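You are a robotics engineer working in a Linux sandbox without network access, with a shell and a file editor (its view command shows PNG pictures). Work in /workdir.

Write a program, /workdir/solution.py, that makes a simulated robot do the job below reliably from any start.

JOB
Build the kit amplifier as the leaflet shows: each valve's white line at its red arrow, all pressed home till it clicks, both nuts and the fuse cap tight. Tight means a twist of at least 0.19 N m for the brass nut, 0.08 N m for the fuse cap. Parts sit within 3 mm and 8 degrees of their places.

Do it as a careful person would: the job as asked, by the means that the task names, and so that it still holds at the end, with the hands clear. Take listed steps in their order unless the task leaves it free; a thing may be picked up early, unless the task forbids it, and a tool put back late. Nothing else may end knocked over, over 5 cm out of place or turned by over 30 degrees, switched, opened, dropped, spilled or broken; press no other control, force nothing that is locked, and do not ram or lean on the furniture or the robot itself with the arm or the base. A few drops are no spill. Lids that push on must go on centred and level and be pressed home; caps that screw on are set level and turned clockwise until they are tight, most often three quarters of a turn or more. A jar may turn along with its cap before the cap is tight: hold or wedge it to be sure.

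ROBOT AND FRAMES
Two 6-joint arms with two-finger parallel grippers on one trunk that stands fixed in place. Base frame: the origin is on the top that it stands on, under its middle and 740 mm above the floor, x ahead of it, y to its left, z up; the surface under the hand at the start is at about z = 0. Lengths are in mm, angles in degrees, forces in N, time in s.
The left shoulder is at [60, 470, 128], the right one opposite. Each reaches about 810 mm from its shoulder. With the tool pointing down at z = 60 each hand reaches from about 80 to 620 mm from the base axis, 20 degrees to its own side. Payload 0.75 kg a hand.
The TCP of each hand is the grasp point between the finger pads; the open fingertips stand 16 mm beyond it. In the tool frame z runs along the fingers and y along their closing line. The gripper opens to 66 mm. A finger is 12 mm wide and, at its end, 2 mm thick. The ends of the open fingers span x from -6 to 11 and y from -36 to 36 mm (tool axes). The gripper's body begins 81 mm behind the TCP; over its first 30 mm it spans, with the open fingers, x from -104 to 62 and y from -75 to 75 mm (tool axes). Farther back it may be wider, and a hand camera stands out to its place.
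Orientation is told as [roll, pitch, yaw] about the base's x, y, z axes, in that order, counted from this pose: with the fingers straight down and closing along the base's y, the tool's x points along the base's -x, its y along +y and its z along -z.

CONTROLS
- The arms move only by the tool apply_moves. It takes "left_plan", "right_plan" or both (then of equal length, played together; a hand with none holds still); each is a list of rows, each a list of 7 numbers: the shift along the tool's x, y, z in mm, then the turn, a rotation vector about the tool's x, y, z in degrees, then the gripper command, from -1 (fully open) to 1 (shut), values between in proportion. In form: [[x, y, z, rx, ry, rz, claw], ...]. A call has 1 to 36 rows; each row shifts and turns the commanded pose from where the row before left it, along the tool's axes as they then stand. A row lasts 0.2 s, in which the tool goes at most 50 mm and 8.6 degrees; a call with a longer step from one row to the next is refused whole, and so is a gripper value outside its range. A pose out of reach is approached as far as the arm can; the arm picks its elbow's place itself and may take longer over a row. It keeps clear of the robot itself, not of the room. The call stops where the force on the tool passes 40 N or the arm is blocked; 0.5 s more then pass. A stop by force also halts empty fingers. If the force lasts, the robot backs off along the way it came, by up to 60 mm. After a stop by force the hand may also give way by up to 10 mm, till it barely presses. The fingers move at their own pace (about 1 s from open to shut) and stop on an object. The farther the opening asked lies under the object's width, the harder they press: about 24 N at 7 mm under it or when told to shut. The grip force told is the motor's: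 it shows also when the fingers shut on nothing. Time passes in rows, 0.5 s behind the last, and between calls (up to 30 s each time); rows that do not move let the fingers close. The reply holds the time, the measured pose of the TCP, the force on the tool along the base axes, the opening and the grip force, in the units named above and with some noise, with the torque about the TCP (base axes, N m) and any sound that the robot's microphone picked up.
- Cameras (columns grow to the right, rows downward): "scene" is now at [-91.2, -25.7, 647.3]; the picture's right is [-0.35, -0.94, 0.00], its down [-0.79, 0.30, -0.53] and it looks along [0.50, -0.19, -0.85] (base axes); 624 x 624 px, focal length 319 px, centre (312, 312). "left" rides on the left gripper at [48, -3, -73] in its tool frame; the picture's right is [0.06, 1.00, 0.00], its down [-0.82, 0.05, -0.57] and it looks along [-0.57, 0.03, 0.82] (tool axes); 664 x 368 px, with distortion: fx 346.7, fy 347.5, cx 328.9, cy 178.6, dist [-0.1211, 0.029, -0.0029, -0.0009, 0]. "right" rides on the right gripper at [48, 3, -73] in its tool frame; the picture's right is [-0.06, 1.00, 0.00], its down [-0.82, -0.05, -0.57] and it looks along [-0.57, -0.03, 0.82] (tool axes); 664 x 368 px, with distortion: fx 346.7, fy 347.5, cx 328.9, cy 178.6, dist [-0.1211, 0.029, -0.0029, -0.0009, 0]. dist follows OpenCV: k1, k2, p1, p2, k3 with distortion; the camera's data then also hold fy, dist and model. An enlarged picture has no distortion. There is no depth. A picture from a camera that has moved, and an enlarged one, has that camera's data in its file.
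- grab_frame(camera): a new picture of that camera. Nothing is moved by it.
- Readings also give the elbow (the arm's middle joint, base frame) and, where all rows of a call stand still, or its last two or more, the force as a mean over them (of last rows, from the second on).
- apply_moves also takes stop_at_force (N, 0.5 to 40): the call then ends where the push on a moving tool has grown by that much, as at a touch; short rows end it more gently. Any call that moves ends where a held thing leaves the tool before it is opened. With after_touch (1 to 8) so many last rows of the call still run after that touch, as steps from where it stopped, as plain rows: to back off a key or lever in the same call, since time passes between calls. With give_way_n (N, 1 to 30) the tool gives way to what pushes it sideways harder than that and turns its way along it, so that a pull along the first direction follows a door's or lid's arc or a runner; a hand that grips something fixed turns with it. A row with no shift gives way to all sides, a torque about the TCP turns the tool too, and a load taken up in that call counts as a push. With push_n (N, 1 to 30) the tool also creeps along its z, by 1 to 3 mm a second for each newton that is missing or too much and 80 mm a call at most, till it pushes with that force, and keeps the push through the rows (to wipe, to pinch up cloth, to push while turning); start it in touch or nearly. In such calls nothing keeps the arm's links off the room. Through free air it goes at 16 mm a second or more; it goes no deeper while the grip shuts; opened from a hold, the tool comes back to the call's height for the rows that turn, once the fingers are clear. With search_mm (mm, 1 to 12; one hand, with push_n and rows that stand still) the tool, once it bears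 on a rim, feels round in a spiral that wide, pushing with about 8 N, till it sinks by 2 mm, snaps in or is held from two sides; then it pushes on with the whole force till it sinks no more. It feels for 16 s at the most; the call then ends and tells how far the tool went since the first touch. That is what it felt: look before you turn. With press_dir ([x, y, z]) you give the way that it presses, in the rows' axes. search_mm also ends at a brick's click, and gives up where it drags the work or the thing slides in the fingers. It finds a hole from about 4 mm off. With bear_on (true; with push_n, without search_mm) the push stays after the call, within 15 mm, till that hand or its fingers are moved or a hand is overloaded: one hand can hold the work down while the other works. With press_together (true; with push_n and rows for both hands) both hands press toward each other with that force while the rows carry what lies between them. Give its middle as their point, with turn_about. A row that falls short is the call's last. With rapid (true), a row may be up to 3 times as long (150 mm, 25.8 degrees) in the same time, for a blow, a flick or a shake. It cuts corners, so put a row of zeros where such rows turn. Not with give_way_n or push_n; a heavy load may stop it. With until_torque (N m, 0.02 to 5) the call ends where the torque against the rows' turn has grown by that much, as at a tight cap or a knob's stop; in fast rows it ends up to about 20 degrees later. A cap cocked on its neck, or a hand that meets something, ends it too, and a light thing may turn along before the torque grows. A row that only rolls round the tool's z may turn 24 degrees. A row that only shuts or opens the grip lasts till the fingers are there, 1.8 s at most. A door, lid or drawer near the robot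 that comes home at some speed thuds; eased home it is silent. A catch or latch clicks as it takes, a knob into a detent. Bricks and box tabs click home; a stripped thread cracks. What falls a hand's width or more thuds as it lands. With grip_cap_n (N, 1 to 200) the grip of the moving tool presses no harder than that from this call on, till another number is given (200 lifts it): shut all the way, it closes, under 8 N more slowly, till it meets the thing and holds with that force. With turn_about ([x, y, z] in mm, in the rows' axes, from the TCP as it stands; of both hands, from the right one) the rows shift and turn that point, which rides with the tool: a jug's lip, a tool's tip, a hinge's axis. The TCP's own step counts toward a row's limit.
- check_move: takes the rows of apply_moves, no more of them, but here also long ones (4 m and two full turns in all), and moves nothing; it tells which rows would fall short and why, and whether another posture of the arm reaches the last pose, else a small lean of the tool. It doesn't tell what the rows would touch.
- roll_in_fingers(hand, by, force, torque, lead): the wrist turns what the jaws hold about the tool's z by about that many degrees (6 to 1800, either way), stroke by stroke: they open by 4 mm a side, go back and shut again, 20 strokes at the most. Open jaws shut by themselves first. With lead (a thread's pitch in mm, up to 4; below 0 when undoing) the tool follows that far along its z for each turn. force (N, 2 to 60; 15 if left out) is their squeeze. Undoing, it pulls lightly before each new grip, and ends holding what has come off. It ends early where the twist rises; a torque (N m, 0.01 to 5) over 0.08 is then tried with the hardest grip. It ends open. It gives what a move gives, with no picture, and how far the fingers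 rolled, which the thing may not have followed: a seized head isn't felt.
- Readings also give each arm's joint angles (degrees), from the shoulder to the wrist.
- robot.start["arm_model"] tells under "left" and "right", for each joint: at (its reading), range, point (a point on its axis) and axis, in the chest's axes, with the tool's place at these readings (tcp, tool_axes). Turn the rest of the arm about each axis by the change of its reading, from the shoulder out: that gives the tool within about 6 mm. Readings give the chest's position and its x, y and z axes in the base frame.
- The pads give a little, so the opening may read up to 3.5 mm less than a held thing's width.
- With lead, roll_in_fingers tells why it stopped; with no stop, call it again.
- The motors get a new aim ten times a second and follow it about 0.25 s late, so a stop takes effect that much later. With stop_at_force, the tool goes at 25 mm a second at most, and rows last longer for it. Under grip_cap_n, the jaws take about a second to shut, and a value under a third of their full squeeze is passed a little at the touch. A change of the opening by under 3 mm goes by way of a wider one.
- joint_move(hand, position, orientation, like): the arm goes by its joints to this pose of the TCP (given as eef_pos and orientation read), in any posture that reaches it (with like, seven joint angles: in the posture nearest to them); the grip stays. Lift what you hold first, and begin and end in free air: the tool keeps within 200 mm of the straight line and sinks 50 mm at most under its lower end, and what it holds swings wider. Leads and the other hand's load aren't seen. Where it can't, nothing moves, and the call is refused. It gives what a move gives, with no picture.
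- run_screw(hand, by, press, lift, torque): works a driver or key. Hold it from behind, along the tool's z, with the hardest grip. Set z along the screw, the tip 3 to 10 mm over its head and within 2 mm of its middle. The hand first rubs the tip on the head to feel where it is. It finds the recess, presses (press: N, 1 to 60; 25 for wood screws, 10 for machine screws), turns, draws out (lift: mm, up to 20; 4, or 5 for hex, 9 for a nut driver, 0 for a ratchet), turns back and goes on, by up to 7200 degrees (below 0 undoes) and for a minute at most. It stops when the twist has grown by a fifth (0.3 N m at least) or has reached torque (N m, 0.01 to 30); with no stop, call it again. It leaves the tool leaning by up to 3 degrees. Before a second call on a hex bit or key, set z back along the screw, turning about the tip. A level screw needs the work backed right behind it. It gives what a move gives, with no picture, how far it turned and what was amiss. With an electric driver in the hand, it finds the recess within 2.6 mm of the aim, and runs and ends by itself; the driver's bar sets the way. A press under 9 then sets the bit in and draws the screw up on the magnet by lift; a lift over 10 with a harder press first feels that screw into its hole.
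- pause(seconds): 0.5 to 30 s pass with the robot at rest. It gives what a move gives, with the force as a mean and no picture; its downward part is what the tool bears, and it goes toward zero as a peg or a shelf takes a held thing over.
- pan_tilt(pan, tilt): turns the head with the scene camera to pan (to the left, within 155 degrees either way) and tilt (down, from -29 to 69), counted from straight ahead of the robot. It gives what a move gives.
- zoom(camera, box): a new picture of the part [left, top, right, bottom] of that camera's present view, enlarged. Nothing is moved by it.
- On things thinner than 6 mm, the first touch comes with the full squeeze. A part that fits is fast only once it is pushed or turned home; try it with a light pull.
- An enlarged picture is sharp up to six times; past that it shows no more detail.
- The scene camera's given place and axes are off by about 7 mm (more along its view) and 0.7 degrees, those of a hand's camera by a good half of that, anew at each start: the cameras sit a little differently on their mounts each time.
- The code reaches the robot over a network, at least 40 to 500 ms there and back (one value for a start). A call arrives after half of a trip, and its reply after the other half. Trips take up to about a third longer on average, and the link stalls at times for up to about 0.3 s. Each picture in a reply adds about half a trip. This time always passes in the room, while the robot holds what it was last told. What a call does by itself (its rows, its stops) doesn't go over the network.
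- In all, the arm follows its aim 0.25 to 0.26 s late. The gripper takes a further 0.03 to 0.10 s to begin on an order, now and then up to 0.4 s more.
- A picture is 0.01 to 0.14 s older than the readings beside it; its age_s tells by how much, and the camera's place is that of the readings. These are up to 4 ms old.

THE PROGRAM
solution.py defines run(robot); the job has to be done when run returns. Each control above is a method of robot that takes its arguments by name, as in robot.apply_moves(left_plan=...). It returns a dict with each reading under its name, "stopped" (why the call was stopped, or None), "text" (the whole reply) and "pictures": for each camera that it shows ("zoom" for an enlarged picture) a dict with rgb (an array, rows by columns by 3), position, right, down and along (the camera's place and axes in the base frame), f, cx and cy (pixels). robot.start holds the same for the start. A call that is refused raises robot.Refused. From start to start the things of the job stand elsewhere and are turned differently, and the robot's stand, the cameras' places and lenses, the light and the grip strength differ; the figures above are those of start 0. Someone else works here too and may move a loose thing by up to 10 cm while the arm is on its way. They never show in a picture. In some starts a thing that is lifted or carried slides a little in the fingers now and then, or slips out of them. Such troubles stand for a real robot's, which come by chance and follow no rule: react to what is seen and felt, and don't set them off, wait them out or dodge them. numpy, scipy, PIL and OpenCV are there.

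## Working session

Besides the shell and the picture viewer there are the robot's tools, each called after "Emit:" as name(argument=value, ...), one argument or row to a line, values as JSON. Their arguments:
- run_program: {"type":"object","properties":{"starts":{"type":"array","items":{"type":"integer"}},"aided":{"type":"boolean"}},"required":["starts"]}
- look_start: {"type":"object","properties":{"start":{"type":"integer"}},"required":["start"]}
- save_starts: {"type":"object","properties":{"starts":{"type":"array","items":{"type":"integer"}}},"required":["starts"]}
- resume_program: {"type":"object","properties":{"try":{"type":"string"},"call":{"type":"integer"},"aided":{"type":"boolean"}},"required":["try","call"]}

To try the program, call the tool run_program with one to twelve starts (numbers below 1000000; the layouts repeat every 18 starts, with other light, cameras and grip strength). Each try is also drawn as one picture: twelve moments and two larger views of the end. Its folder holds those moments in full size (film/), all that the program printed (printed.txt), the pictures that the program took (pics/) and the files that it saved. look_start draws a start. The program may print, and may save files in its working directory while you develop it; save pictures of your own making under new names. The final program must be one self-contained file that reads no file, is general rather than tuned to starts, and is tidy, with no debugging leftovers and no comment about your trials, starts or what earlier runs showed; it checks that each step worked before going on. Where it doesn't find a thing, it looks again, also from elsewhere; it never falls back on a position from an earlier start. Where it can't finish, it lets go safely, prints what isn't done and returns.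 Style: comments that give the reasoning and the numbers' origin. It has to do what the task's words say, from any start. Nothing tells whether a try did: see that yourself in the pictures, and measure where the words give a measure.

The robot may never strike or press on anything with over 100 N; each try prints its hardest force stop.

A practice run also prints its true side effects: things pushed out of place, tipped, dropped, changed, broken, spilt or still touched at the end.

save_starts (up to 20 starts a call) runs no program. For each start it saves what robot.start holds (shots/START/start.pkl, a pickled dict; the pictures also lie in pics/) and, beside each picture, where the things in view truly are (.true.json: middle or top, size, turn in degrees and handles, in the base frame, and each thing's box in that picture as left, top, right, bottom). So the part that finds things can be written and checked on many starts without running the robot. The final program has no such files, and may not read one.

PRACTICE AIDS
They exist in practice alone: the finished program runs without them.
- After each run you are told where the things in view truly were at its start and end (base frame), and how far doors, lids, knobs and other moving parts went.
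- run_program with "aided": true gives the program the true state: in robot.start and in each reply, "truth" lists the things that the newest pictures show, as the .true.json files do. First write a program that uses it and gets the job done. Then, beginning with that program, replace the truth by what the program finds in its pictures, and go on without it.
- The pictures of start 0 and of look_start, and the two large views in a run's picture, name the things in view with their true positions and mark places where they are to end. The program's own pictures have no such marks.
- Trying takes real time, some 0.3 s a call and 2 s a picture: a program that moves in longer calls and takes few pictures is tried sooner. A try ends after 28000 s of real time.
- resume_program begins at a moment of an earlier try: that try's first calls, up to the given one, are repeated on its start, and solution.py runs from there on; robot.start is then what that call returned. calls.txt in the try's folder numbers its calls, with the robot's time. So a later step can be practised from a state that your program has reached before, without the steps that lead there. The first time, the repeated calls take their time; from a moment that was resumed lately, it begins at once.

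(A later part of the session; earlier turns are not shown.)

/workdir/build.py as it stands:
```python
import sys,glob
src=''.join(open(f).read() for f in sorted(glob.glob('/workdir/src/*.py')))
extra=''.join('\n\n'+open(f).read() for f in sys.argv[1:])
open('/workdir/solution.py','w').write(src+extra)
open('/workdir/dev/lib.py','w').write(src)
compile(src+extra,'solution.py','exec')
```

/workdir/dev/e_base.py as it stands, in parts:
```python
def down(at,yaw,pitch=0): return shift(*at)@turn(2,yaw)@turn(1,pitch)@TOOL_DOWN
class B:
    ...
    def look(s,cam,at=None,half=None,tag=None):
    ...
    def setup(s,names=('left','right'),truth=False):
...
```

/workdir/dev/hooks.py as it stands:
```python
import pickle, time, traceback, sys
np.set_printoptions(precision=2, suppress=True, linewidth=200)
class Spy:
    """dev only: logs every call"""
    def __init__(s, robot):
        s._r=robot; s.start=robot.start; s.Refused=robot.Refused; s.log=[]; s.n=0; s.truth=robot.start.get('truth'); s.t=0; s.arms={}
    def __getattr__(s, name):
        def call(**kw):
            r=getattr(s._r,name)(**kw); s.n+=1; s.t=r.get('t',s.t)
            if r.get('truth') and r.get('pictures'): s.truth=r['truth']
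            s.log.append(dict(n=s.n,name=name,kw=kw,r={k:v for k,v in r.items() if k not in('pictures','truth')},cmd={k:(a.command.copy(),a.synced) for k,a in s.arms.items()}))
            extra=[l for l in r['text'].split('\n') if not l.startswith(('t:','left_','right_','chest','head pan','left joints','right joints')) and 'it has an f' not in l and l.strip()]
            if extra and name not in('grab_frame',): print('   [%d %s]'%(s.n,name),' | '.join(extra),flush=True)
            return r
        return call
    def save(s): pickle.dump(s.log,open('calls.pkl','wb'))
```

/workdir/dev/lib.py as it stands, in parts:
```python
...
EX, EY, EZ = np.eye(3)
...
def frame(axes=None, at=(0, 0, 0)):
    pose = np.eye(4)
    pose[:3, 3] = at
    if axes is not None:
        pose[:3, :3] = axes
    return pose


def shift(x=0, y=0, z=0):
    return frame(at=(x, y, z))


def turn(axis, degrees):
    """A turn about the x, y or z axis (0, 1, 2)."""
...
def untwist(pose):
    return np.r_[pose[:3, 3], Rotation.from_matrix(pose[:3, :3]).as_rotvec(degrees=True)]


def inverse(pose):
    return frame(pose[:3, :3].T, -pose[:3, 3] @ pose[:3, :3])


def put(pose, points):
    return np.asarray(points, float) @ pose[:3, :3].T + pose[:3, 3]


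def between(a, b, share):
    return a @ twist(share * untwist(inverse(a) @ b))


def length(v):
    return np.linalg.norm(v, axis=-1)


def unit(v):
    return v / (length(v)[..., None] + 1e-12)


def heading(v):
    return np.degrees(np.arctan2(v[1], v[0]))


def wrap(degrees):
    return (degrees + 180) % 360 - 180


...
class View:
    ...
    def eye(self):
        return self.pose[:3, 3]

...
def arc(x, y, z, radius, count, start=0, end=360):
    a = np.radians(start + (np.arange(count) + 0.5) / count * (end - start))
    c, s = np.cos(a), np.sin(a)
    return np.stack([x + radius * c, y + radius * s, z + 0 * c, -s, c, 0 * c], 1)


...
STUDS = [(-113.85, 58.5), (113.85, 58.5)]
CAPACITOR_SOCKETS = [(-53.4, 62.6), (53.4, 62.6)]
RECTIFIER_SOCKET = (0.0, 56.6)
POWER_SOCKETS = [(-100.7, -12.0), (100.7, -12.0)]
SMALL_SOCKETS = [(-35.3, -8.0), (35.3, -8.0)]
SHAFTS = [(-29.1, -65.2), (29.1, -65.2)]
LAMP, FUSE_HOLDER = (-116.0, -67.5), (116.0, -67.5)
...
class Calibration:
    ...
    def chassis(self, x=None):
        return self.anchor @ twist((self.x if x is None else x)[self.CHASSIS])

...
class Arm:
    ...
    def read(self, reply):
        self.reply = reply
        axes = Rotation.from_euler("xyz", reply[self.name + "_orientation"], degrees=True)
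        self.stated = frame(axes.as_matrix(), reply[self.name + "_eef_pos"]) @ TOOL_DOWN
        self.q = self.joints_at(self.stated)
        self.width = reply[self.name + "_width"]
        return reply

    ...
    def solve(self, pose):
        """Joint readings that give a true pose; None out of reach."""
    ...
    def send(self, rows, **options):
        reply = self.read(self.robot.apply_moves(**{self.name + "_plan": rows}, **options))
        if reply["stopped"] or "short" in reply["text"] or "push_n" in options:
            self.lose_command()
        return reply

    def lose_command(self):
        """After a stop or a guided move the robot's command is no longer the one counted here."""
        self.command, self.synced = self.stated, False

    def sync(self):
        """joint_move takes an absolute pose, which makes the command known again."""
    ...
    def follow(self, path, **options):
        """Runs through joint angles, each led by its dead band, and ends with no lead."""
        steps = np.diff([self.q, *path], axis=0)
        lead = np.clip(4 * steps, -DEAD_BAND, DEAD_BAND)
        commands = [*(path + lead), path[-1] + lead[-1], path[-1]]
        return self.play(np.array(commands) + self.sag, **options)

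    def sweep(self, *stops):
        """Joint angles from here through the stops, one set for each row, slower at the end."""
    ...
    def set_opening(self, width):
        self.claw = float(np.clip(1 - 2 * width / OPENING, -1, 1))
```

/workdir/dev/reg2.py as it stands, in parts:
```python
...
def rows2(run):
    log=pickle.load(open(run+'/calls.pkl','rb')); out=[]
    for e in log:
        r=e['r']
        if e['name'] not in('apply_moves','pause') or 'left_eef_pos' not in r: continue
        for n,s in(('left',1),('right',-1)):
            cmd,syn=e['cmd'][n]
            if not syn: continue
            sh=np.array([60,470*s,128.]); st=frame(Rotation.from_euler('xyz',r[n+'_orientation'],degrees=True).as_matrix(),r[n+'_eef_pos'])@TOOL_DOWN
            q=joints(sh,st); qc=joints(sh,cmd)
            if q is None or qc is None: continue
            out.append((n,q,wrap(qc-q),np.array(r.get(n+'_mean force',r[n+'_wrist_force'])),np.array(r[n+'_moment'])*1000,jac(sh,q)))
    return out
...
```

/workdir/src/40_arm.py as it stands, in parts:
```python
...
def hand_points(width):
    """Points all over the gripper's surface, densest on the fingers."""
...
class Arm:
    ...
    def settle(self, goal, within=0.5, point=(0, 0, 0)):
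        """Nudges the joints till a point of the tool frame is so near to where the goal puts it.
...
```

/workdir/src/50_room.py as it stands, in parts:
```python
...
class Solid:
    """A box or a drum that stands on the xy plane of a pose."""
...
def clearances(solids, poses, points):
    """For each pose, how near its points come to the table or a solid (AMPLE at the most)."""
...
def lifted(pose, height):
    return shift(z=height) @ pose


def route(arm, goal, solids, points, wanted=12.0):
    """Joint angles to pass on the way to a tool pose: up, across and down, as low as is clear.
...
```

```bash
cd /workdir; python3 - <<'E'
import pickle
for s in (0,3):
  for e in pickle.load(open(f'/workdir/runs/005_start{s}/log.pkl','rb'))[:14]:
    print(e['cam'],e['tag'],len(e['truth'] or []),[t['name'][:6] for t in e['truth'] or []])
E
ls runs/005_start0 runs/005_start0/pics | head -30; cat dev/x0.py | head -40
```

```text
scene  16 ['amplif', 'output', 'output', 'fuse', 'brass ', 'brass ', 'plug-i', 'plug-i', 'rectif', 'small ', 'small ', 'valve ', 'valve ', 'power ', 'power ', 'fuse c']
scene tile 16 ['amplif', 'output', 'output', 'fuse', 'brass ', 'brass ', 'plug-i', 'plug-i', 'rectif', 'small ', 'small ', 'valve ', 'valve ', 'power ', 'power ', 'fuse c']
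scene tile 16 ['amplif', 'output', 'output', 'fuse', 'brass ', 'brass ', 'plug-i', 'plug-i', 'rectif', 'small ', 'small ', 'valve ', 'valve ', 'power ', 'power ', 'fuse c']
scene tile 16 ['amplif', 'output', 'output', 'fuse', 'brass ', 'brass ', 'plug-i', 'plug-i', 'rectif', 'small ', 'small ', 'valve ', 'valve ', 'power ', 'power ', 'fuse c']
scene tile 16 ['amplif', 'output', 'output', 'fuse', 'brass ', 'brass ', 'plug-i', 'plug-i', 'rectif', 'small ', 'small ', 'valve ', 'valve ', 'power ', 'power ', 'fuse c']
scene tile 16 ['amplif', 'output', 'output', 'fuse', 'brass ', 'brass ', 'plug-i', 'plug-i', 'rectif', 'small ', 'small ', 'valve ', 'valve ', 'power ', 'power ', 'fuse c']
scene tile 16 ['amplif', 'output', 'output', 'fuse', 'brass ', 'brass ', 'plug-i', 'plug-i', 'rectif', 'small ', 'small ', 'valve ', 'valve ', 'power ', 'power ', 'fuse c']
scene tile 16 ['amplif', 'output', 'output', 'fuse', 'brass ', 'brass ', 'plug-i', 'plug-i', 'rectif', 'small ', 'small ', 'valve ', 'valve ', 'power ', 'power ', 'fuse c']
scene tile 16 ['amplif', 'output', 'output', 'fuse', 'brass ', 'brass ', 'plug-i', 'plug-i', 'rectif', 'small ', 'small ', 'valve ', 'valve ', 'power ', 'power ', 'fuse c']
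scene {'name': 'rectifier valve', 'centre': [435.0, -365.0, 51.0], 'size': [37.0, 37.0, 102.0], 'yaw': 53.0, 'tilt': 0, 'foot_top_z': [0.0, 102.0]} 16 ['amplif', 'output', 'output', 'fuse', 'brass ', 'brass ', 'plug-i', 'plug-i', 'rectif', 'small ', 'small ', 'valve ', 'valve ', 'power ', 'power ', 'fuse c']
scene {'name': 'small valve', 'centre': [306.0, -335.0, 29.0], 'size': [21.0, 21.0, 57.0], 'yaw': 123.0, 'tilt': 0, 'foot_top_z': [0.0, 57.0]} 16 ['amplif', 'output', 'output', 'fuse', 'brass ', 'brass ', 'plug-i', 'plug-i', 'rectif', 'small ', 'small ', 'valve ', 'valve ', 'power ', 'power ', 'fuse c']
scene {'name': 'small valve', 'centre': [358.0, -515.0, 19.0], 'size': [21.0, 21.0, 57.0], 'yaw': -20.0, 'tilt': 63, 'foot_top_z': [-5.0, 43.0]} 16 ['amplif', 'output', 'output', 'fuse', 'brass ', 'brass ', 'plug-i', 'plug-i', 'rectif', 'small ', 'small ', 'valve ', 'valve ', 'power ', 'power ', 'fuse c']
scene {'name': 'power valve', 'centre': [451.0, -423.0, 48.0], 'size': [32.0, 32.0, 95.0], 'yaw': 0.0, 'tilt': 0, 'foot_top_z': [0.0, 95.0]} 16 ['amplif', 'output', 'output', 'fuse', 'brass ', 'brass ', 'plug-i', 'plug-i', 'rectif', 'small ', 'small ', 'valve ', 'valve ', 'power ', 'power ', 'fuse c']
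scene {'name': 'power valve', 'centre': [517.0, -609.0, 48.0], 'size': [32.0, 32.0, 95.0], 'yaw': 44.0, 'tilt': 0, 'foot_top_z': [0.0, 95.0]} 16 ['amplif', 'output', 'output', 'fuse', 'brass ', 'brass ', 'plug-i', 'plug-i', 'rectif', 'small ', 'small ', 'valve ', 'valve ', 'power ', 'power ', 'fuse c']
scene  16 ['amplif', 'output', 'output', 'brass ', 'brass ', 'plug-i', 'plug-i', 'rectif', 'small ', 'small ', 'valve ', 'valve ', 'power ', 'power ', 'fuse c', 'pointe']
scene tile 16 ['amplif', 'output', 'output', 'brass ', 'brass ', 'plug-i', 'plug-i', 'rectif', 'small ', 'small ', 'valve ', 'valve ', 'power ', 'power ', 'fuse c', 'pointe']
scene tile 16 ['amplif', 'output', 'output', 'brass ', 'brass ', 'plug-i', 'plug-i', 'rectif', 'small ', 'small ', 'valve ', 'valve ', 'power ', 'power ', 'fuse c', 'pointe']
scene tile 16 ['amplif', 'output', 'output', 'brass ', 'brass ', 'plug-i', 'plug-i', 'rectif', 'small ', 'small ', 'valve ', 'valve ', 'power ', 'power ', 'fuse c', 'pointe']
scene tile 16 ['amplif', 'output', 'output', 'fuse', 'brass ', 'brass ', 'plug-i', 'plug-i', 'rectif', 'small ', 'small ', 'valve ', 'valve ', 'power ', 'power ', 'fuse c']
scene tile 16 ['amplif', 'output', 'output', 'brass ', 'brass ', 'plug-i', 'plug-i', 'rectif', 'small ', 'small ', 'valve ', 'valve ', 'power ', 'power ', 'fuse c', 'pointe']
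scene tile 16 ['amplif', 'output', 'output', 'brass ', 'brass ', 'plug-i', 'plug-i', 'rectif', 'small ', 'small ', 'valve ', 'valve ', 'power ', 'power ', 'fuse c', 'pointe']
scene tile 16 ['amplif', 'output', 'output', 'brass ', 'brass ', 'plug-i', 'plug-i', 'rectif', 'small ', 'small ', 'valve ', 'valve ', 'power ', 'power ', 'fuse c', 'pointe']
scene tile 16 ['amplif', 'output', 'output', 'brass ', 'brass ', 'plug-i', 'plug-i', 'rectif', 'small ', 'small ', 'valve ', 'valve ', 'power ', 'power ', 'fuse c', 'pointe']
scene {'name': 'rectifier valve', 'centre': [447.0, -355.0, 51.0], 'size': [37.0, 37.0, 102.0], 'yaw': 40.0, 'tilt': 0, 'foot_top_z': [0.0, 102.0]} 16 ['amplif', 'output', 'output', 'fuse', 'brass ', 'brass ', 'plug-i', 'plug-i', 'rectif', 'small ', 'small ', 'valve ', 'valve ', 'power ', 'power ', 'fuse c']
scene {'name': 'small valve', 'centre': [356.0, -199.0, 10.0], 'size': [21.0, 21.0, 57.0], 'yaw': 78.0, 'tilt': 90, 'foot_top_z': [-4.0, 25.0]} 16 ['amplif', 'output', 'output', 'brass ', 'brass ', 'plug-i', 'plug-i', 'rectif', 'small ', 'small ', 'valve ', 'valve ', 'power ', 'power ', 'fuse c', 'pointe']
scene {'name': 'small valve', 'centre': [310.0, -305.0, 37.0], 'size': [21.0, 21.0, 57.0], 'yaw': -60.0, 'tilt': 0, 'foot_top_z': [9.0, 66.0]} 16 ['amplif', 'output', 'output', 'fuse', 'brass ', 'brass ', 'plug-i', 'plug-i', 'rectif', 'small ', 'small ', 'valve ', 'valve ', 'power ', 'power ', 'fuse c']
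scene {'name': 'power valve', 'centre': [560.0, -259.0, 48.0], 'size': [32.0, 32.0, 95.0], 'yaw': -20.0, 'tilt': 0, 'foot_top_z': [0.0, 95.0]} 16 ['amplif', 'output', 'output', 'brass ', 'brass ', 'plug-i', 'plug-i', 'rectif', 'small ', 'small ', 'valve ', 'valve ', 'power ', 'power ', 'fuse c', 'pointe']
scene {'name': 'power valve', 'centre': [476.0, -469.0, 48.0], 'size': [32.0, 32.0, 95.0], 'yaw': 108.0, 'tilt': 0, 'foot_top_z': [0.0, 95.0]} 16 ['amplif', 'output', 'output', 'fuse', 'brass ', 'brass ', 'plug-i', 'plug-i', 'rectif', 'small ', 'small ', 'valve ', 'valve ', 'power ', 'power ', 'fuse c']
runs/005_start0:
calls.txt
film
film.png
log.pkl
pics
printed.txt
solution.py

runs/005_start0/pics:
000_left.json
000_left.png
000_right.json
000_right.png
000_scene.json
000_scene.png
007_scene.json
007_scene.png
008_zoom.json
008_zoom.png
009_zoom.json
009_zoom.png
010_zoom.json
010_zoom.png
011_zoom.json
011_zoom.png
012_zoom.json
012_zoom.png
013_zoom.json
013_zoom.png
import numpy as np, pickle, os, sys, time
from scipy.spatial.transform import Rotation as Rot
R0=np.diag([-1.,1,-1])
np.set_printoptions(precision=1,suppress=True,linewidth=200)
def pose(r,h):
    return np.array(r[h+'_eef_pos']), Rot.from_euler('xyz',r[h+'_orientation'],degrees=True).as_matrix()@R0
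def ori(yaw,pitch=0,roll=0):
    return Rot.from_euler('xyz',[roll,pitch,yaw],degrees=True).as_matrix()@R0
class X:
    def __init__(s,robot):
        s.robot=robot; s.r=robot.start; s.cmd={h:pose(s.r,h) for h in ('left','right')}; s.claw={'left':-1,'right':-1}; s.log=[]
    def go(s,h,p,R=None,claw=None,step=40,hold=0,show=True,**kw):
        p0,Rc=s.cmd[h]; p=np.array(p,float); R=Rc if R is None else R
        if claw is not None: s.claw[h]=claw
        rv=Rot.from_matrix(Rc.T@R).as_rotvec(degrees=True)
        n=int(max(1,np.ceil(np.linalg.norm(p-p0)/step),np.ceil(np.linalg.norm(rv)/8)))
        rows=[];Ri=Rc
        for i in range(n):
            rows.append([*map(float,Ri.T@(p-p0)/n),*map(float,rv/n),s.claw[h]]); Ri=Ri@Rot.from_rotvec(rv/n,degrees=True).as_matrix()
        rows+=[[0,0,0,0,0,0,s.claw[h]]]*hold
        s.r=s.robot.apply_moves(**{h+'_plan':rows},**kw); s.cmd[h]=(p,R)
        if show: s.show(h)
        return s.r
    def show(s,h):
        p,R=s.cmd[h]; pm,Rm=pose(s.r,h)
        print(f"t{s.r['t']} cmd",p,'err',pm-p,Rot.from_matrix(Rm@R.T).as_rotvec(degrees=True),'F',s.r[h+'_wrist_force'],s.r[h+'_moment'],'w',s.r[h+'_width'],s.r[h+'_gripper_force'],s.r['stopped'] or '',flush=True)
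    def pic(s,cam,box=None,tag=''):
        r=s.robot.grab_frame(camera=cam) if box is None else s.robot.zoom(camera=cam,box=[float(b) for b in box])
        p=list(r['pictures'].values())[0]
        s.log.append(dict(cam=cam,pic=p,r={k:v for k,v in s.r.items() if k!='pictures'},cmd=dict(s.cmd),truth=r.get('truth'),tag=tag))
        return p
    def save(s): pickle.dump(s.log,open('log.pkl','wb'))
```

```bash
cd /workdir; sed -i "s/print('.\\\\n'\*1000)/print('_'*2100)/" dev/e_base.py; tail -1 dev/e_base.py; cat > dev/e2.py <<'E'
K={ # name: d,h,grip(TCP above foot),rim,seat,targets,yaw
'output transformer':(52,44,34,108,50,STUDS,None),
'brass nut':(24,13,18.5,108,94,STUDS,None),
'plug-in capacitor':(28,58,46,58.7,50,CAPACITOR_SOCKETS,None),
'rectifier valve':(37,102,68,60.7,50,[RECTIFIER_SOCKET],0),
'small valve':(21,57,44,57.7,50,SMALL_SOCKETS,0),
'valve shield':(27,48,44,108,50,SMALL_SOCKETS,None),
'power valve':(32,95,62,60.7,50,POWER_SOCKETS,0),
'fuse':(6,32,40,69.5,50,[FUSE_HOLDER],None),
'fuse cap':(22,30,28,84,56,[FUSE_HOLDER],None),
'jewel':(19,16,20,62,51,[LAMP],None),
'pointer knob':(28,19,21,66,52,SHAFTS,0)}
def kname(n): return 'jewel' if 'jewel' in n else n
class P:
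    def __init__(s,t):
        s.name=kname(t['name']); s.d,s.h,s.grip,s.rim,s.seat,s.targets,s.yaw=K[s.name]; s.set(t); s.done=False
    def set(s,t): s.pose=shift(*t['centre'][:2],t['centre'][2]-t['size'][2]/2)@turn(2,t['yaw']); s.t=t
    def points(s): return np.vstack([arc(0,0,z,s.d/2,12)[:,:3] for z in np.linspace(0,s.h,5)])
def show(a,tag,ref=None):
    r=a.reply; n=a.name
    print('  ',tag,'t',r['t'],'' if ref is None else untwist(inverse(ref[0])@a.pose@ref[1]),'F',r.get(n+'_mean force',r[n+'_wrist_force']),r[n+'_moment'],'w',a.width,r[n+'_gripper_force'],flush=True)
def experiment(b):
    rb=b.robot; b.setup(truth=True); seen={}
    for pan in (80,-80,0):
        rb.pan_tilt(pan=pan,tilt=60); b.look('scene')
    for p in b.pics:
        for t in p['truth']:
            if kname(t['name']) in K: seen[t['name'],tuple(t['centre'])]=t
    parts=[P(t) for t in seen.values()]; print(list(seen)); C=b.cal.chassis()
    variant=int(round(C[0,3]))%2 if VARIANT is None else VARIANT
    def solids(but=None):
        S=[Solid(C,53,0,(162,97)),Solid(np.eye(4),700,30),Solid(np.eye(4),40,60),Solid(shift(530,C[1,3]),250,0,(15,180))]
        S+=[Solid(shift(60,y),150,110) for y in(-470,470)]+[Solid(C@shift(*at),108,4) for at in STUDS]+[Solid(C@shift(*FUSE_HOLDER),70,8)]
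        return S+[Solid(p.pose,p.h,p.d/2) for p in parts if p is not but]
    def travel(a,goal,part=None,G=None):
        pts=hand_points(a.width)
        if part is not None: pts=np.vstack([pts,put(inverse(G),part.points())])
        a.sync(); a.follow(a.sweep(*route(a,goal,solids(part),pts)))
    def line(a,goal,step,**kw):
        a.sync(); p=a.pose; n=int(length(goal[:3,3]-p[:3,3])/step)+1
        return a.follow(np.array([a.solve(between(p,goal,(k+1)/n)) for k in range(n)]),**kw)
    def jaw(a,w,**kw): a.set_opening(w); return a.send([[0,0,0,0,0,0,a.claw]],**kw)
    def rate(a,poses,part,up):
        ok=[i for i,p in enumerate(poses) if a.solve(p) is not None and a.solve(lifted(p,up)) is not None and abs(a.solve(p)[5])<150]
        out=np.full(len(poses),-99.)
        if ok: out[ok]=clearances(solids(part),[poses[i] for i in ok],hand_points(min(part.d+14,66))[hand_points(min(part.d+14,66))[:,2]<8])
        return out
    def Gs(part): return [down((0,0,part.grip),y) for y in range(0,360,15)]
    def best(a,part,pose,up,free):
        G=Gs(part); r1=rate(a,[part.pose@g for g in G],part,45)
        if free:
            r2=rate(a,[pose@g for g in G],part,up); face=lambda T: -abs(a.solve(T)[5])/100 if a.solve(T) is not None else 0
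            i=np.argmax(np.minimum(r1,12)+[face(part.pose@g) for g in G]); j=np.argmax(np.minimum(r2,12)+[face(pose@g) for g in G])
            return min(r1[i],r2[j]),G[i],pose@G[j]@inverse(G[i])
        r=np.minimum(r1,rate(a,[pose@g for g in G],part,up)); i=r.argmax(); return r[i],G[i],pose
    def park(a):
        a.set_opening(66); travel(a,down((300,a.shoulder[1],280),0))
    def truth(part,near):
        c=[t for t in rb.truth if kname(t['name'])==part.name]
        if not c: return None
        t=min(c,key=lambda t:length(np.array(t['centre'])-near)); return t if length(np.array(t['centre'])-near)<150 else None
    def tell(part,pose,tag):
        t=truth(part,put(pose,part.h/2*EZ))
        if t: print('   truth',tag,put(inverse(pose),t['centre'])-part.h/2*EZ,'yaw',round(wrap(t['yaw']-heading(pose[:,0])),1),'tilt',t['tilt'],t['foot_top_z'],t['size'],{k:v for k,v in t.items() if k not in('name','centre','size','yaw','tilt','foot_top_z','box')})
        return t
    def pick(a,part,G):
        o=b.arms['left' if a.name=='right' else 'right']
        if length(o.pose[:3,3]-(300,o.shoulder[1],280))>40: park(o)
        a.set_opening(66); T=part.pose@G; b.note=(part.name,part.pose,None)
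        travel(a,lifted(T,max(45,part.h-part.grip+36)) if a.solve(lifted(T,max(45,part.h-part.grip+36))) is not None else lifted(T,45)); b.look(a.name,tag='pre'); t=tell(part,part.pose,'pre')
        if t and length(np.array(t['centre'][:2])-part.pose[:2,3])>1.5: print('MOVED'); G=inverse(turn(2,t['yaw']))@turn(2,heading(part.pose[:,0]))@G; part.set(t); T=part.pose@G; travel(a,lifted(T,45))
        a.set_opening(min(part.d+16,66)); line(a,lifted(T,30),20); line(a,T,8); n=rb.n; m=a.settle(T,0.8); print('   settle',round(m,2),rb.n-n)
        jaw(a,0); show(a,'grip',(T,np.eye(4)))
        G=inverse(part.pose)@a.pose; H=inverse(G); c=put(H,(0,0,part.grip-12)); H=shift(0,-c[1],0)@H; G=inverse(H)
        line(a,lifted(a.pose,30),10); b.note=(part.name,a.pose@H,H); b.look(a.name,tag='held'); tell(part,a.pose@H,'held'); show(a,'lifted')
        return G
    shown=set()
    def display(a,part,G):
        if part.name in shown: return
        shown.add(part.name); eye=b.overview.eye; s=np.sign(a.shoulder[1]); at=np.array([250,s*230,270.]); ray=unit(at-eye); side=unit(np.cross(ray,EZ))
        for sg in (1,-1):
            for tilt in (45,35,25,15,0):
                z=-np.cos(np.radians(tilt))*EZ+np.sin(np.radians(tilt))*np.cross(side,EZ); y=sg*side
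                T=frame(np.array([np.cross(y,z),y,z]).T,at)
                if a.solve(T) is not None: break
            else: continue
            travel(a,T,part,G); pp=a.pose@inverse(G); b.note=(part.name,pp,inverse(G)); b.look('scene',put(pp,part.h/2*EZ),part.h/2+15,tag='show')
    def stand(a,part,G,pose):
        T=pose@G; travel(a,lifted(T,25),part,G); line(a,lifted(T,3),8); a.settle(lifted(T,3),1); line(a,lifted(T,-2),2); show(a,'stand',(pose,inverse(G)))
        jaw(a,min(part.d+16,66)); line(a,lifted(a.pose,45) if a.solve(lifted(a.pose,45)) is not None else lifted(a.pose,25),12); b.note=(part.name,pose,None); b.look(a.name,tag='stood'); t=tell(part,pose,'stood'); part.pose=pose
        if t: part.set(t)
    def insert(a,part,G,pose):
        H=inverse(G); foot=H[:3,3]; ref=(pose,H); top=lifted(pose,part.rim-part.seat); still=[[0,0,0,0,0,0,1.]]
        travel(a,lifted(top,12)@G,part,G); line(a,lifted(top,4)@G,4); n=rb.n; m=a.settle(lifted(top,4)@G,0.5,foot); print('   settle',round(m,2),rb.n-n,a.bias); show(a,'hover',ref)
        b.note=(part.name,a.pose@H,H); b.look('scene',put(top,(0,0,part.h/3)),60,tag='hover'); b.look(a.name,tag='hover'); tell(part,a.pose@H,'hover')
        d=(a.stated[:3,:3].T@-EZ)
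        if variant==0:
            line(a,lifted(top,-8)@G,1.5,stop_at_force=8); show(a,'touch',ref); z=(a.pose@H)[2,3]
            if z>part.rim-3: a.send(still*2,push_n=8,search_mm=5); show(a,'search',ref)
            elif part.rim-part.seat>12: line(a,lifted(pose,-3)@G,3,stop_at_force=8); show(a,'down',ref)
            for f in ((8,) if part.name in('brass nut','fuse cap','fuse','output transformer') else (8,14,20,28)):
                a.send(still*8,push_n=f); show(a,'push%d'%f,ref)
                if 'click' in a.reply['text']: break
        else:
            a.send(still*2,push_n=10 if part.name in('brass nut','fuse cap','fuse','output transformer') else 22,search_mm=5); show(a,'search',ref)
        b.note=(part.name,a.pose@H,H); b.look(a.name,tag='in'); tell(part,pose,'in')
        if part.name in('brass nut','fuse cap'):
            for k in range(3):
                a.read(rb.roll_in_fingers(hand=a.name,by=360,force=20,torque=0.25 if part.name=='brass nut' else 0.11,lead=1.0+variant)); a.lose_command(); show(a,'roll',ref); b.look(a.name,tag='rolled'); tell(part,pose,'rolled')
                if 'torque' in a.reply['text'].lower() or 'twist' in a.reply['text'].lower() and k>0: break
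        a.set_opening(min(part.d+12,66)); a.sync(); jaw(a,min(part.d+12,66)); show(a,'open',ref)
        for up in (50,35,20):
            if a.solve(lifted(a.pose,up)) is not None: line(a,lifted(a.pose,up),10); break
        part.pose=pose; part.done=True; b.note=(part.name,pose,None); b.look(a.name,tag='done'); tell(part,pose,'done')
    for name in K:
        for at in K[name][5]:
            try:
                todo=[p for p in parts if p.name==name and not p.done]
                if not todo: print('NO',name); continue
                pose=C@shift(*at,K[name][4]); up=K[name][3]-K[name][4]+13
                opts=[(*best(a,p,pose,up,p.yaw is None),a,p) for a in b.arms.values() for p in todo]; r,G,T,a,part=max(opts,key=lambda o:min(o[0],8))
                if r<1:
                    to=min(b.arms.values(),key=lambda a:length(a.shoulder-pose[:3,3])); fro=b.arms['left' if to.name=='right' else 'right']; part=min(todo,key=lambda p:length(p.pose[:3,3]-fro.shoulder))
                    spots=[shift(x,y) for x in(130,160,100,190) for y in(0,-40,40,-70,70) if length(np.array((x,y))-to.shoulder[:2])<540]
                    free=clearances(solids(part),[lifted(s,30) for s in spots],arc(0,0,0,part.d/2+25,16)[:,:3])
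                    r,G,T=max([best(fro,part,s,28,True) for s,f in zip(spots,free) if f>3],key=lambda o:min(o[0],10))
                    print('RELAY',name,fro.name,round(r,1),T[:3,3]); G=pick(fro,part,G); display(fro,part,G); stand(fro,part,G,T)
                    a=to; r,G,T=best(a,part,pose,up,part.yaw is None)
                print('PART',name,at,a.name,round(r,1),'reach',round(length((T[:3,3]-a.shoulder)[:2])),flush=True); part.done=True
                if r<-20: continue
                G=pick(a,part,G); display(a,part,G); insert(a,part,G,T)
            except Exception:
                traceback.print_exc(file=sys.stdout)
                for a in b.arms.values():
                    if a.claw==1: jaw(a,66)
            rb.save()
    for a in b.arms.values(): park(a)
    b.note=None; b.look('scene',put(C,70*EZ),190,tag='end')
E
cat > dev/v.py <<'E'
VARIANT=None
E
python3 build.py dev/hooks.py dev/e_base.py dev/v.py dev/e2.py && cd dev && OPENBLAS_NUM_THREADS=1 python3 -c "
from lib import *
import time
t=time.time(); p=hand_points(40); print(p.shape,time.time()-t)"
```

```text
    robot.save(); pickle.dump(b.pics,open('pics.pkl','wb')); print('real',time.time()-T,'sim',robot.t); print('_'*2100)
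(1427, 3) 0.00989389419555664
```

Emit:
run_program(
  starts=[9,10,13,14],
  aided=true,
)

```text
start 9: the program ran to its end; ended at 424 s after 155 calls; force stops 0; side effects: none; picture: runs/009_start9/film.png
truly, at the start (base frame, mm): amplifier chassis middle [310.0, -70.0, 54.0], turned -90.0 degrees; output transformer middle [37.0, 200.0, 22.0], turned -52.0 degrees; output transformer middle [170.0, -100.0, 22.0], turned -1.0 degrees; fuse middle [310.0, -421.0, 20.0], turned -90.0 degrees; brass nut middle [81.0, -3.0, 7.0], turned -164.0 degrees; brass nut middle [374.0, 163.0, 7.0], turned 66.0 degrees; plug-in capacitor middle [460.0, 50.0, 29.0], turned -106.0 degrees; plug-in capacitor middle [457.0, -164.0, 29.0], turned -48.0 degrees; rectifier valve middle [528.0, -367.0, 51.0], turned 145.0 degrees; small valve middle [310.0, -289.0, 37.0], turned -110.0 degrees; small valve middle [310.0, -355.0, 37.0], turned -60.0 degrees; valve shield middle [455.0, -286.0, 24.0], turned 53.0 degrees; valve shield middle [422.0, -504.0, 24.0], turned 82.0 degrees; power valve middle [357.0, -277.0, 48.0], turned 129.0 degrees; power valve middle [473.0, -471.0, 48.0], turned -9.0 degrees; fuse cap middle [197.0, -424.0, 15.0], turned 117.0 degrees
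truly, at the end (base frame, mm): amplifier chassis middle [310.0, -70.0, 54.0], turned -90.0 degrees; output transformer middle [367.0, 43.0, 72.0], turned -74.0 degrees; output transformer middle [369.0, -183.0, 72.0], turned 30.0 degrees; fuse middle [310.0, -421.0, 20.0], turned -90.0 degrees; brass nut middle [81.0, -3.0, 7.0], turned -164.0 degrees; brass nut middle [368.0, 43.0, 106.0], turned -141.0 degrees; plug-in capacitor middle [460.0, 50.0, 29.0], turned -106.0 degrees; plug-in capacitor middle [457.0, -164.0, 29.0], turned -48.0 degrees; rectifier valve middle [528.0, -367.0, 51.0], turned 145.0 degrees; small valve middle [310.0, -289.0, 37.0], turned -110.0 degrees; small valve middle [310.0, -355.0, 37.0], turned -60.0 degrees; valve shield middle [455.0, -286.0, 24.0], turned 53.0 degrees; valve shield middle [422.0, -504.0, 24.0], turned 82.0 degrees; power valve middle [357.0, -277.0, 48.0], turned 129.0 degrees; power valve middle [473.0, -471.0, 48.0], turned -9.0 degrees; fuse cap middle [197.0, -424.0, 15.0], turned 117.0 degrees
^^^^^^^^^^^^^^^^^^^^^^^^^^^
  File "solution.py", line 774, in call
    r=getattr(s._r,name)(**kw); s.n+=1; s.t=r.get('t',s.t)
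           ~~~~~~~~~~~~^^
Refused: it found no way there; nothing moved
real 588.6069781780243 sim 412.8
____________________________________________________________________________________________________________________________________________________________________________________________________________________________________________________________________________________________________________________________________________________________________________________________________________________________________________________________________________________________________________________________________________________________________________________________________________________________________________________________________________________________________________________________________________________________________________________________________________________________________________________________________________________________________________________________________________________________________________________________________________________________________________________________________________________________________________________________________________________________________________________________________________________________________________________________________________________________________________________________________________________________________________________________________________________________________________________________________________________________________________________________________________________________________________________________________________________________________________________________________________________________________________________________________________________________________________________________________________________________________________________________________________________________________________________________________________________________________________________________________________________________________________________________________________________________________________________________________________________________________________________

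start 10: the program ran to its end; ended at 1264 s after 533 calls; force stops 0; side effects: none; picture: runs/009_start10/film.png
truly, at the start (base frame, mm): amplifier chassis middle [285.0, -74.0, 54.0], turned -99.0 degrees; output transformer middle [370.0, 245.0, 22.0], turned 110.0 degrees; output transformer middle [298.0, 392.0, 22.0], turned 79.0 degrees; brass nut middle [113.0, 119.0, 7.0], turned -152.0 degrees; brass nut middle [4.0, 167.0, 7.0], turned 58.0 degrees; plug-in capacitor middle [203.0, 267.0, 29.0], turned -124.0 degrees; plug-in capacitor middle [509.0, 138.0, 29.0], turned 14.0 degrees; rectifier valve middle [345.0, -355.0, 57.0], turned -75.0 degrees; small valve middle [260.0, -289.0, 37.0], turned -110.0 degrees; small valve middle [105.0, -238.0, 29.0], turned -79.0 degrees; valve shield middle [89.0, -360.0, 24.0], turned -140.0 degrees; valve shield middle [298.0, -480.0, 24.0], turned -113.0 degrees; power valve middle [410.0, -309.0, 48.0], turned -6.0 degrees; power valve middle [457.0, -437.0, 48.0], turned 33.0 degrees; fuse cap middle [178.0, -389.0, 15.0], turned 78.0 degrees; pointer knob middle [395.0, 162.0, 10.0], turned 22.0 degrees
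truly, at the end (base frame, mm): amplifier chassis middle [285.0, -74.0, 54.0], turned -99.0 degrees; output transformer middle [360.0, 29.0, 72.0], turned 86.0 degrees; output transformer middle [326.0, -194.0, 72.0], turned -28.0 degrees; fuse middle [200.0, -177.0, 70.0], turned -82.0 degrees; brass nut middle [321.0, 48.0, 57.0], turned 146.0 degrees; brass nut middle [325.0, -194.0, 104.0], turned 113.0 degrees; plug-in capacitor middle [356.0, -30.0, 81.0], turned 168.0 degrees; plug-in capacitor middle [338.0, -136.0, 80.0], turned 172.0 degrees; rectifier valve middle [341.0, -82.0, 102.0], turned -97.0 degrees; small valve middle [283.0, -38.0, 81.0], turned -99.0 degrees; small valve middle [272.0, -107.0, 80.0], turned -97.0 degrees; valve shield middle [89.0, -360.0, 24.0], turned -140.0 degrees; valve shield middle [283.0, -38.0, 75.0], turned -53.0 degrees; power valve middle [289.0, 27.0, 99.0], turned -98.0 degrees; power valve middle [258.0, -171.0, 99.0], turned -98.0 degrees; fuse cap middle [178.0, -389.0, 15.0], turned 78.0 degrees
.1] | heard: snap | stopped in row 2 (right hand): it sank and bears again, or is held from two sides; the commanded pose is now the measured one
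   search t 1252.3 [ 1.11  0.36  1.72  0.5   1.19 -0.22] F [0.14, -0.39, 9.32] [0.01, 0.0, 0.06] w 27.0 33.6
   open t 1254.6 [ 2.41  1.77  1.7   0.43  0.98 -0.33] F [-2.69, -4.0, -0.92] [0.12, -0.02, 0.01] w 39.7 0.2
real 1975.6607613563538 sim 1263.4
____________________________________________________________________________________________________________________________________________________________________________________________________________________________________________________________________________________________________________________________________________________________________________________________________________________________________________________________________________________________________________________________________________________________________________________________________________________________________________________________________________________________________________________________________________________________________________________________________________________________________________________________________________________________________________________________________________________________________________________________________________________________________________________________________________________________________________________________________________________________________________________________________________________________________________________________________________________________________________________________________________________________________________________________________________________________________________________________________________________________________________________________________________________________________________________________________________________________________________________________________________________________________________________________________________________________________________________________________________________________________________________________________________________________________________________________________________________________________________________________________________________________________________________________________________________________________________________________________________________________________________________

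start 13: the program ran to its end; ended at 1708 s after 575 calls; force stops 0; side effects: none; picture: runs/009_start13/film.png
truly, at the start (base frame, mm): amplifier chassis middle [297.0, -33.0, 54.0], turned -87.0 degrees; output transformer middle [445.0, 49.0, 22.0], turned -88.0 degrees; output transformer middle [263.0, 360.0, 22.0], turned 131.0 degrees; fuse middle [310.0, -371.0, 20.0], turned -90.0 degrees; brass nut middle [217.0, 183.0, 7.0], turned 82.0 degrees; brass nut middle [21.0, 191.0, 7.0], turned 67.0 degrees; plug-in capacitor middle [99.0, 13.0, 29.0], turned 29.0 degrees; plug-in capacitor middle [392.0, 246.0, 29.0], turned 142.0 degrees; rectifier valve middle [475.0, -280.0, 51.0], turned 38.0 degrees; small valve middle [310.0, -239.0, 37.0], turned -110.0 degrees; small valve middle [235.0, -317.0, 29.0], turned 117.0 degrees; valve shield middle [84.0, -205.0, 24.0], turned 20.0 degrees; valve shield middle [148.0, -119.0, 24.0], turned -60.0 degrees; power valve middle [457.0, -192.0, 48.0], turned -70.0 degrees; power valve middle [536.0, -384.0, 48.0], turned 126.0 degrees; fuse cap middle [256.0, -397.0, 15.0], turned -94.0 degrees
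truly, at the end (base frame, mm): amplifier chassis middle [292.0, -31.0, 54.0], turned -85.0 degrees; output transformer middle [341.0, 87.0, 72.0], turned 19.0 degrees; output transformer middle [360.0, -138.0, 72.0], turned 153.0 degrees; fuse middle [264.0, -117.0, 53.0], turned -172.0 degrees; brass nut middle [341.0, 87.0, 106.0], turned 172.0 degrees; brass nut middle [368.0, -125.0, 101.0], turned -168.0 degrees; plug-in capacitor middle [352.0, 25.0, 73.0], turned -10.0 degrees; plug-in capacitor middle [362.0, -91.0, 88.0], turned 90.0 degrees; rectifier valve middle [348.0, -26.0, 103.0], turned -85.0 degrees; small valve middle [281.0, 4.0, 81.0], turned -86.0 degrees; small valve middle [287.0, -66.0, 81.0], turned -85.0 degrees; valve shield middle [282.0, 4.0, 75.0], turned 2.0 degrees; valve shield middle [287.0, -66.0, 75.0], turned -70.0 degrees; power valve middle [457.0, -192.0, 48.0], turned -70.0 degrees; power valve middle [215.0, 189.0, 15.0], turned 163.0 degrees; fuse cap middle [234.0, -151.0, 77.0], turned -176.0 degrees
, -3.4, -10.6] | stopped in row 2 (left hand): it sank and bears again, or is held from two sides; the commanded pose is now the measured one
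   search t 1694.1 [ 7.09  9.58  1.58  1.24 -3.31  0.52] F [1.41, -0.72, 11.4] [-0.07, -0.12, -0.02] w 27.1 28.2
   open t 1696.8 [ 6.78  8.53  1.85  1.05 -3.21  0.53] F [-2.36, 6.62, -1.45] [-0.02, -0.08, 0.02] w 40.0 0.1
real 2585.528400182724 sim 1707.3
____________________________________________________________________________________________________________________________________________________________________________________________________________________________________________________________________________________________________________________________________________________________________________________________________________________________________________________________________________________________________________________________________________________________________________________________________________________________________________________________________________________________________________________________________________________________________________________________________________________________________________________________________________________________________________________________________________________________________________________________________________________________________________________________________________________________________________________________________________________________________________________________________________________________________________________________________________________________________________________________________________________________________________________________________________________________________________________________________________________________________________________________________________________________________________________________________________________________________________________________________________________________________________________________________________________________________________________________________________________________________________________________________________________________________________________________________________________________________________________________________________________________________________________________________________________________________________________________________________________________________________________

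start 14: the program ran to its end; ended at 1335 s after 592 calls; force stops 0; side effects: none; picture: runs/009_start14/film.png
truly, at the start (base frame, mm): amplifier chassis middle [310.0, -70.0, 54.0], turned -90.0 degrees; output transformer middle [123.0, -109.0, 22.0], turned 43.0 degrees; output transformer middle [414.0, 222.0, 22.0], turned -45.0 degrees; brass nut middle [109.0, -19.0, 7.0], turned 168.0 degrees; brass nut middle [186.0, 162.0, 7.0], turned -63.0 degrees; plug-in capacitor middle [120.0, 116.0, 29.0], turned -69.0 degrees; plug-in capacitor middle [92.0, 175.0, 29.0], turned -84.0 degrees; rectifier valve middle [546.0, -289.0, 51.0], turned 102.0 degrees; small valve middle [310.0, -289.0, 37.0], turned -110.0 degrees; small valve middle [310.0, -355.0, 37.0], turned -60.0 degrees; valve shield middle [230.0, -522.0, 24.0], turned -7.0 degrees; valve shield middle [168.0, -329.0, 24.0], turned -151.0 degrees; power valve middle [359.0, -272.0, 48.0], turned -117.0 degrees; power valve middle [466.0, -480.0, 48.0], turned 115.0 degrees; fuse cap middle [173.0, -413.0, 15.0], turned 48.0 degrees; pointer knob middle [212.0, 231.0, 10.0], turned -84.0 degrees
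truly, at the end (base frame, mm): amplifier chassis middle [310.0, -70.0, 54.0], turned -90.0 degrees; output transformer middle [449.0, 3.0, 22.0], turned 98.0 degrees; output transformer middle [369.0, -183.0, 72.0], turned 48.0 degrees; fuse middle [242.0, -185.0, 70.0], turned -74.0 degrees; brass nut middle [368.0, 43.0, 106.0], turned -158.0 degrees; brass nut middle [368.0, -183.0, 105.0], turned 23.0 degrees; plug-in capacitor middle [373.0, -122.0, 81.0], turned -92.0 degrees; plug-in capacitor middle [373.0, -16.0, 81.0], turned -107.0 degrees; rectifier valve middle [546.0, -289.0, 51.0], turned 102.0 degrees; small valve middle [302.0, -35.0, 80.0], turned -90.0 degrees; small valve middle [302.0, -105.0, 81.0], turned -90.0 degrees; valve shield middle [302.0, -35.0, 74.0], turned 106.0 degrees; valve shield middle [302.0, -105.0, 74.0], turned -180.0 degrees; power valve middle [298.0, 30.0, 99.0], turned -90.0 degrees; power valve middle [298.0, -170.0, 99.0], turned -89.0 degrees; fuse cap middle [173.0, -413.0, 15.0], turned 48.0 degrees
e] stops so far: 1
   [587 apply_moves] stops so far: 1
   open t 1326.2 [-3.89 -4.65  3.23  0.12  3.3   1.25] F [-0.36, -0.5, -1.46] [-0.12, -0.02, -0.04] w 39.7 0.1
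   [588 apply_moves] stops so far: 1
   truth done [-1.37 -4.97  7.5 ] yaw -0.2 tilt 33 [51.0, 87.0] [28.0, 28.0, 19.0] {}
   [590 apply_moves] stops so far: 1
   [591 apply_moves] stops so far: 1
real 1946.5190162658691 sim 1334.6
____________________________________________________________________________________________________________________________________________________________________________________________________________________________________________________________________________________________________________________________________________________________________________________________________________________________________________________________________________________________________________________________________________________________________________________________________________________________________________________________________________________________________________________________________________________________________________________________________________________________________________________________________________________________________________________________________________________________________________________________________________________________________________________________________________________________________________________________________________________________________________________________________________________________________________________________________________________________________________________________________________________________________________________________________________________________________________________________________________________________________________________________________________________________________________________________________________________________________________________________________________________________________________________________________________________________________________________________________________________________________________________________________________________________________________________________________________________________________________________________________________________________________________________________________________________________________________________________________________________________________________________
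```

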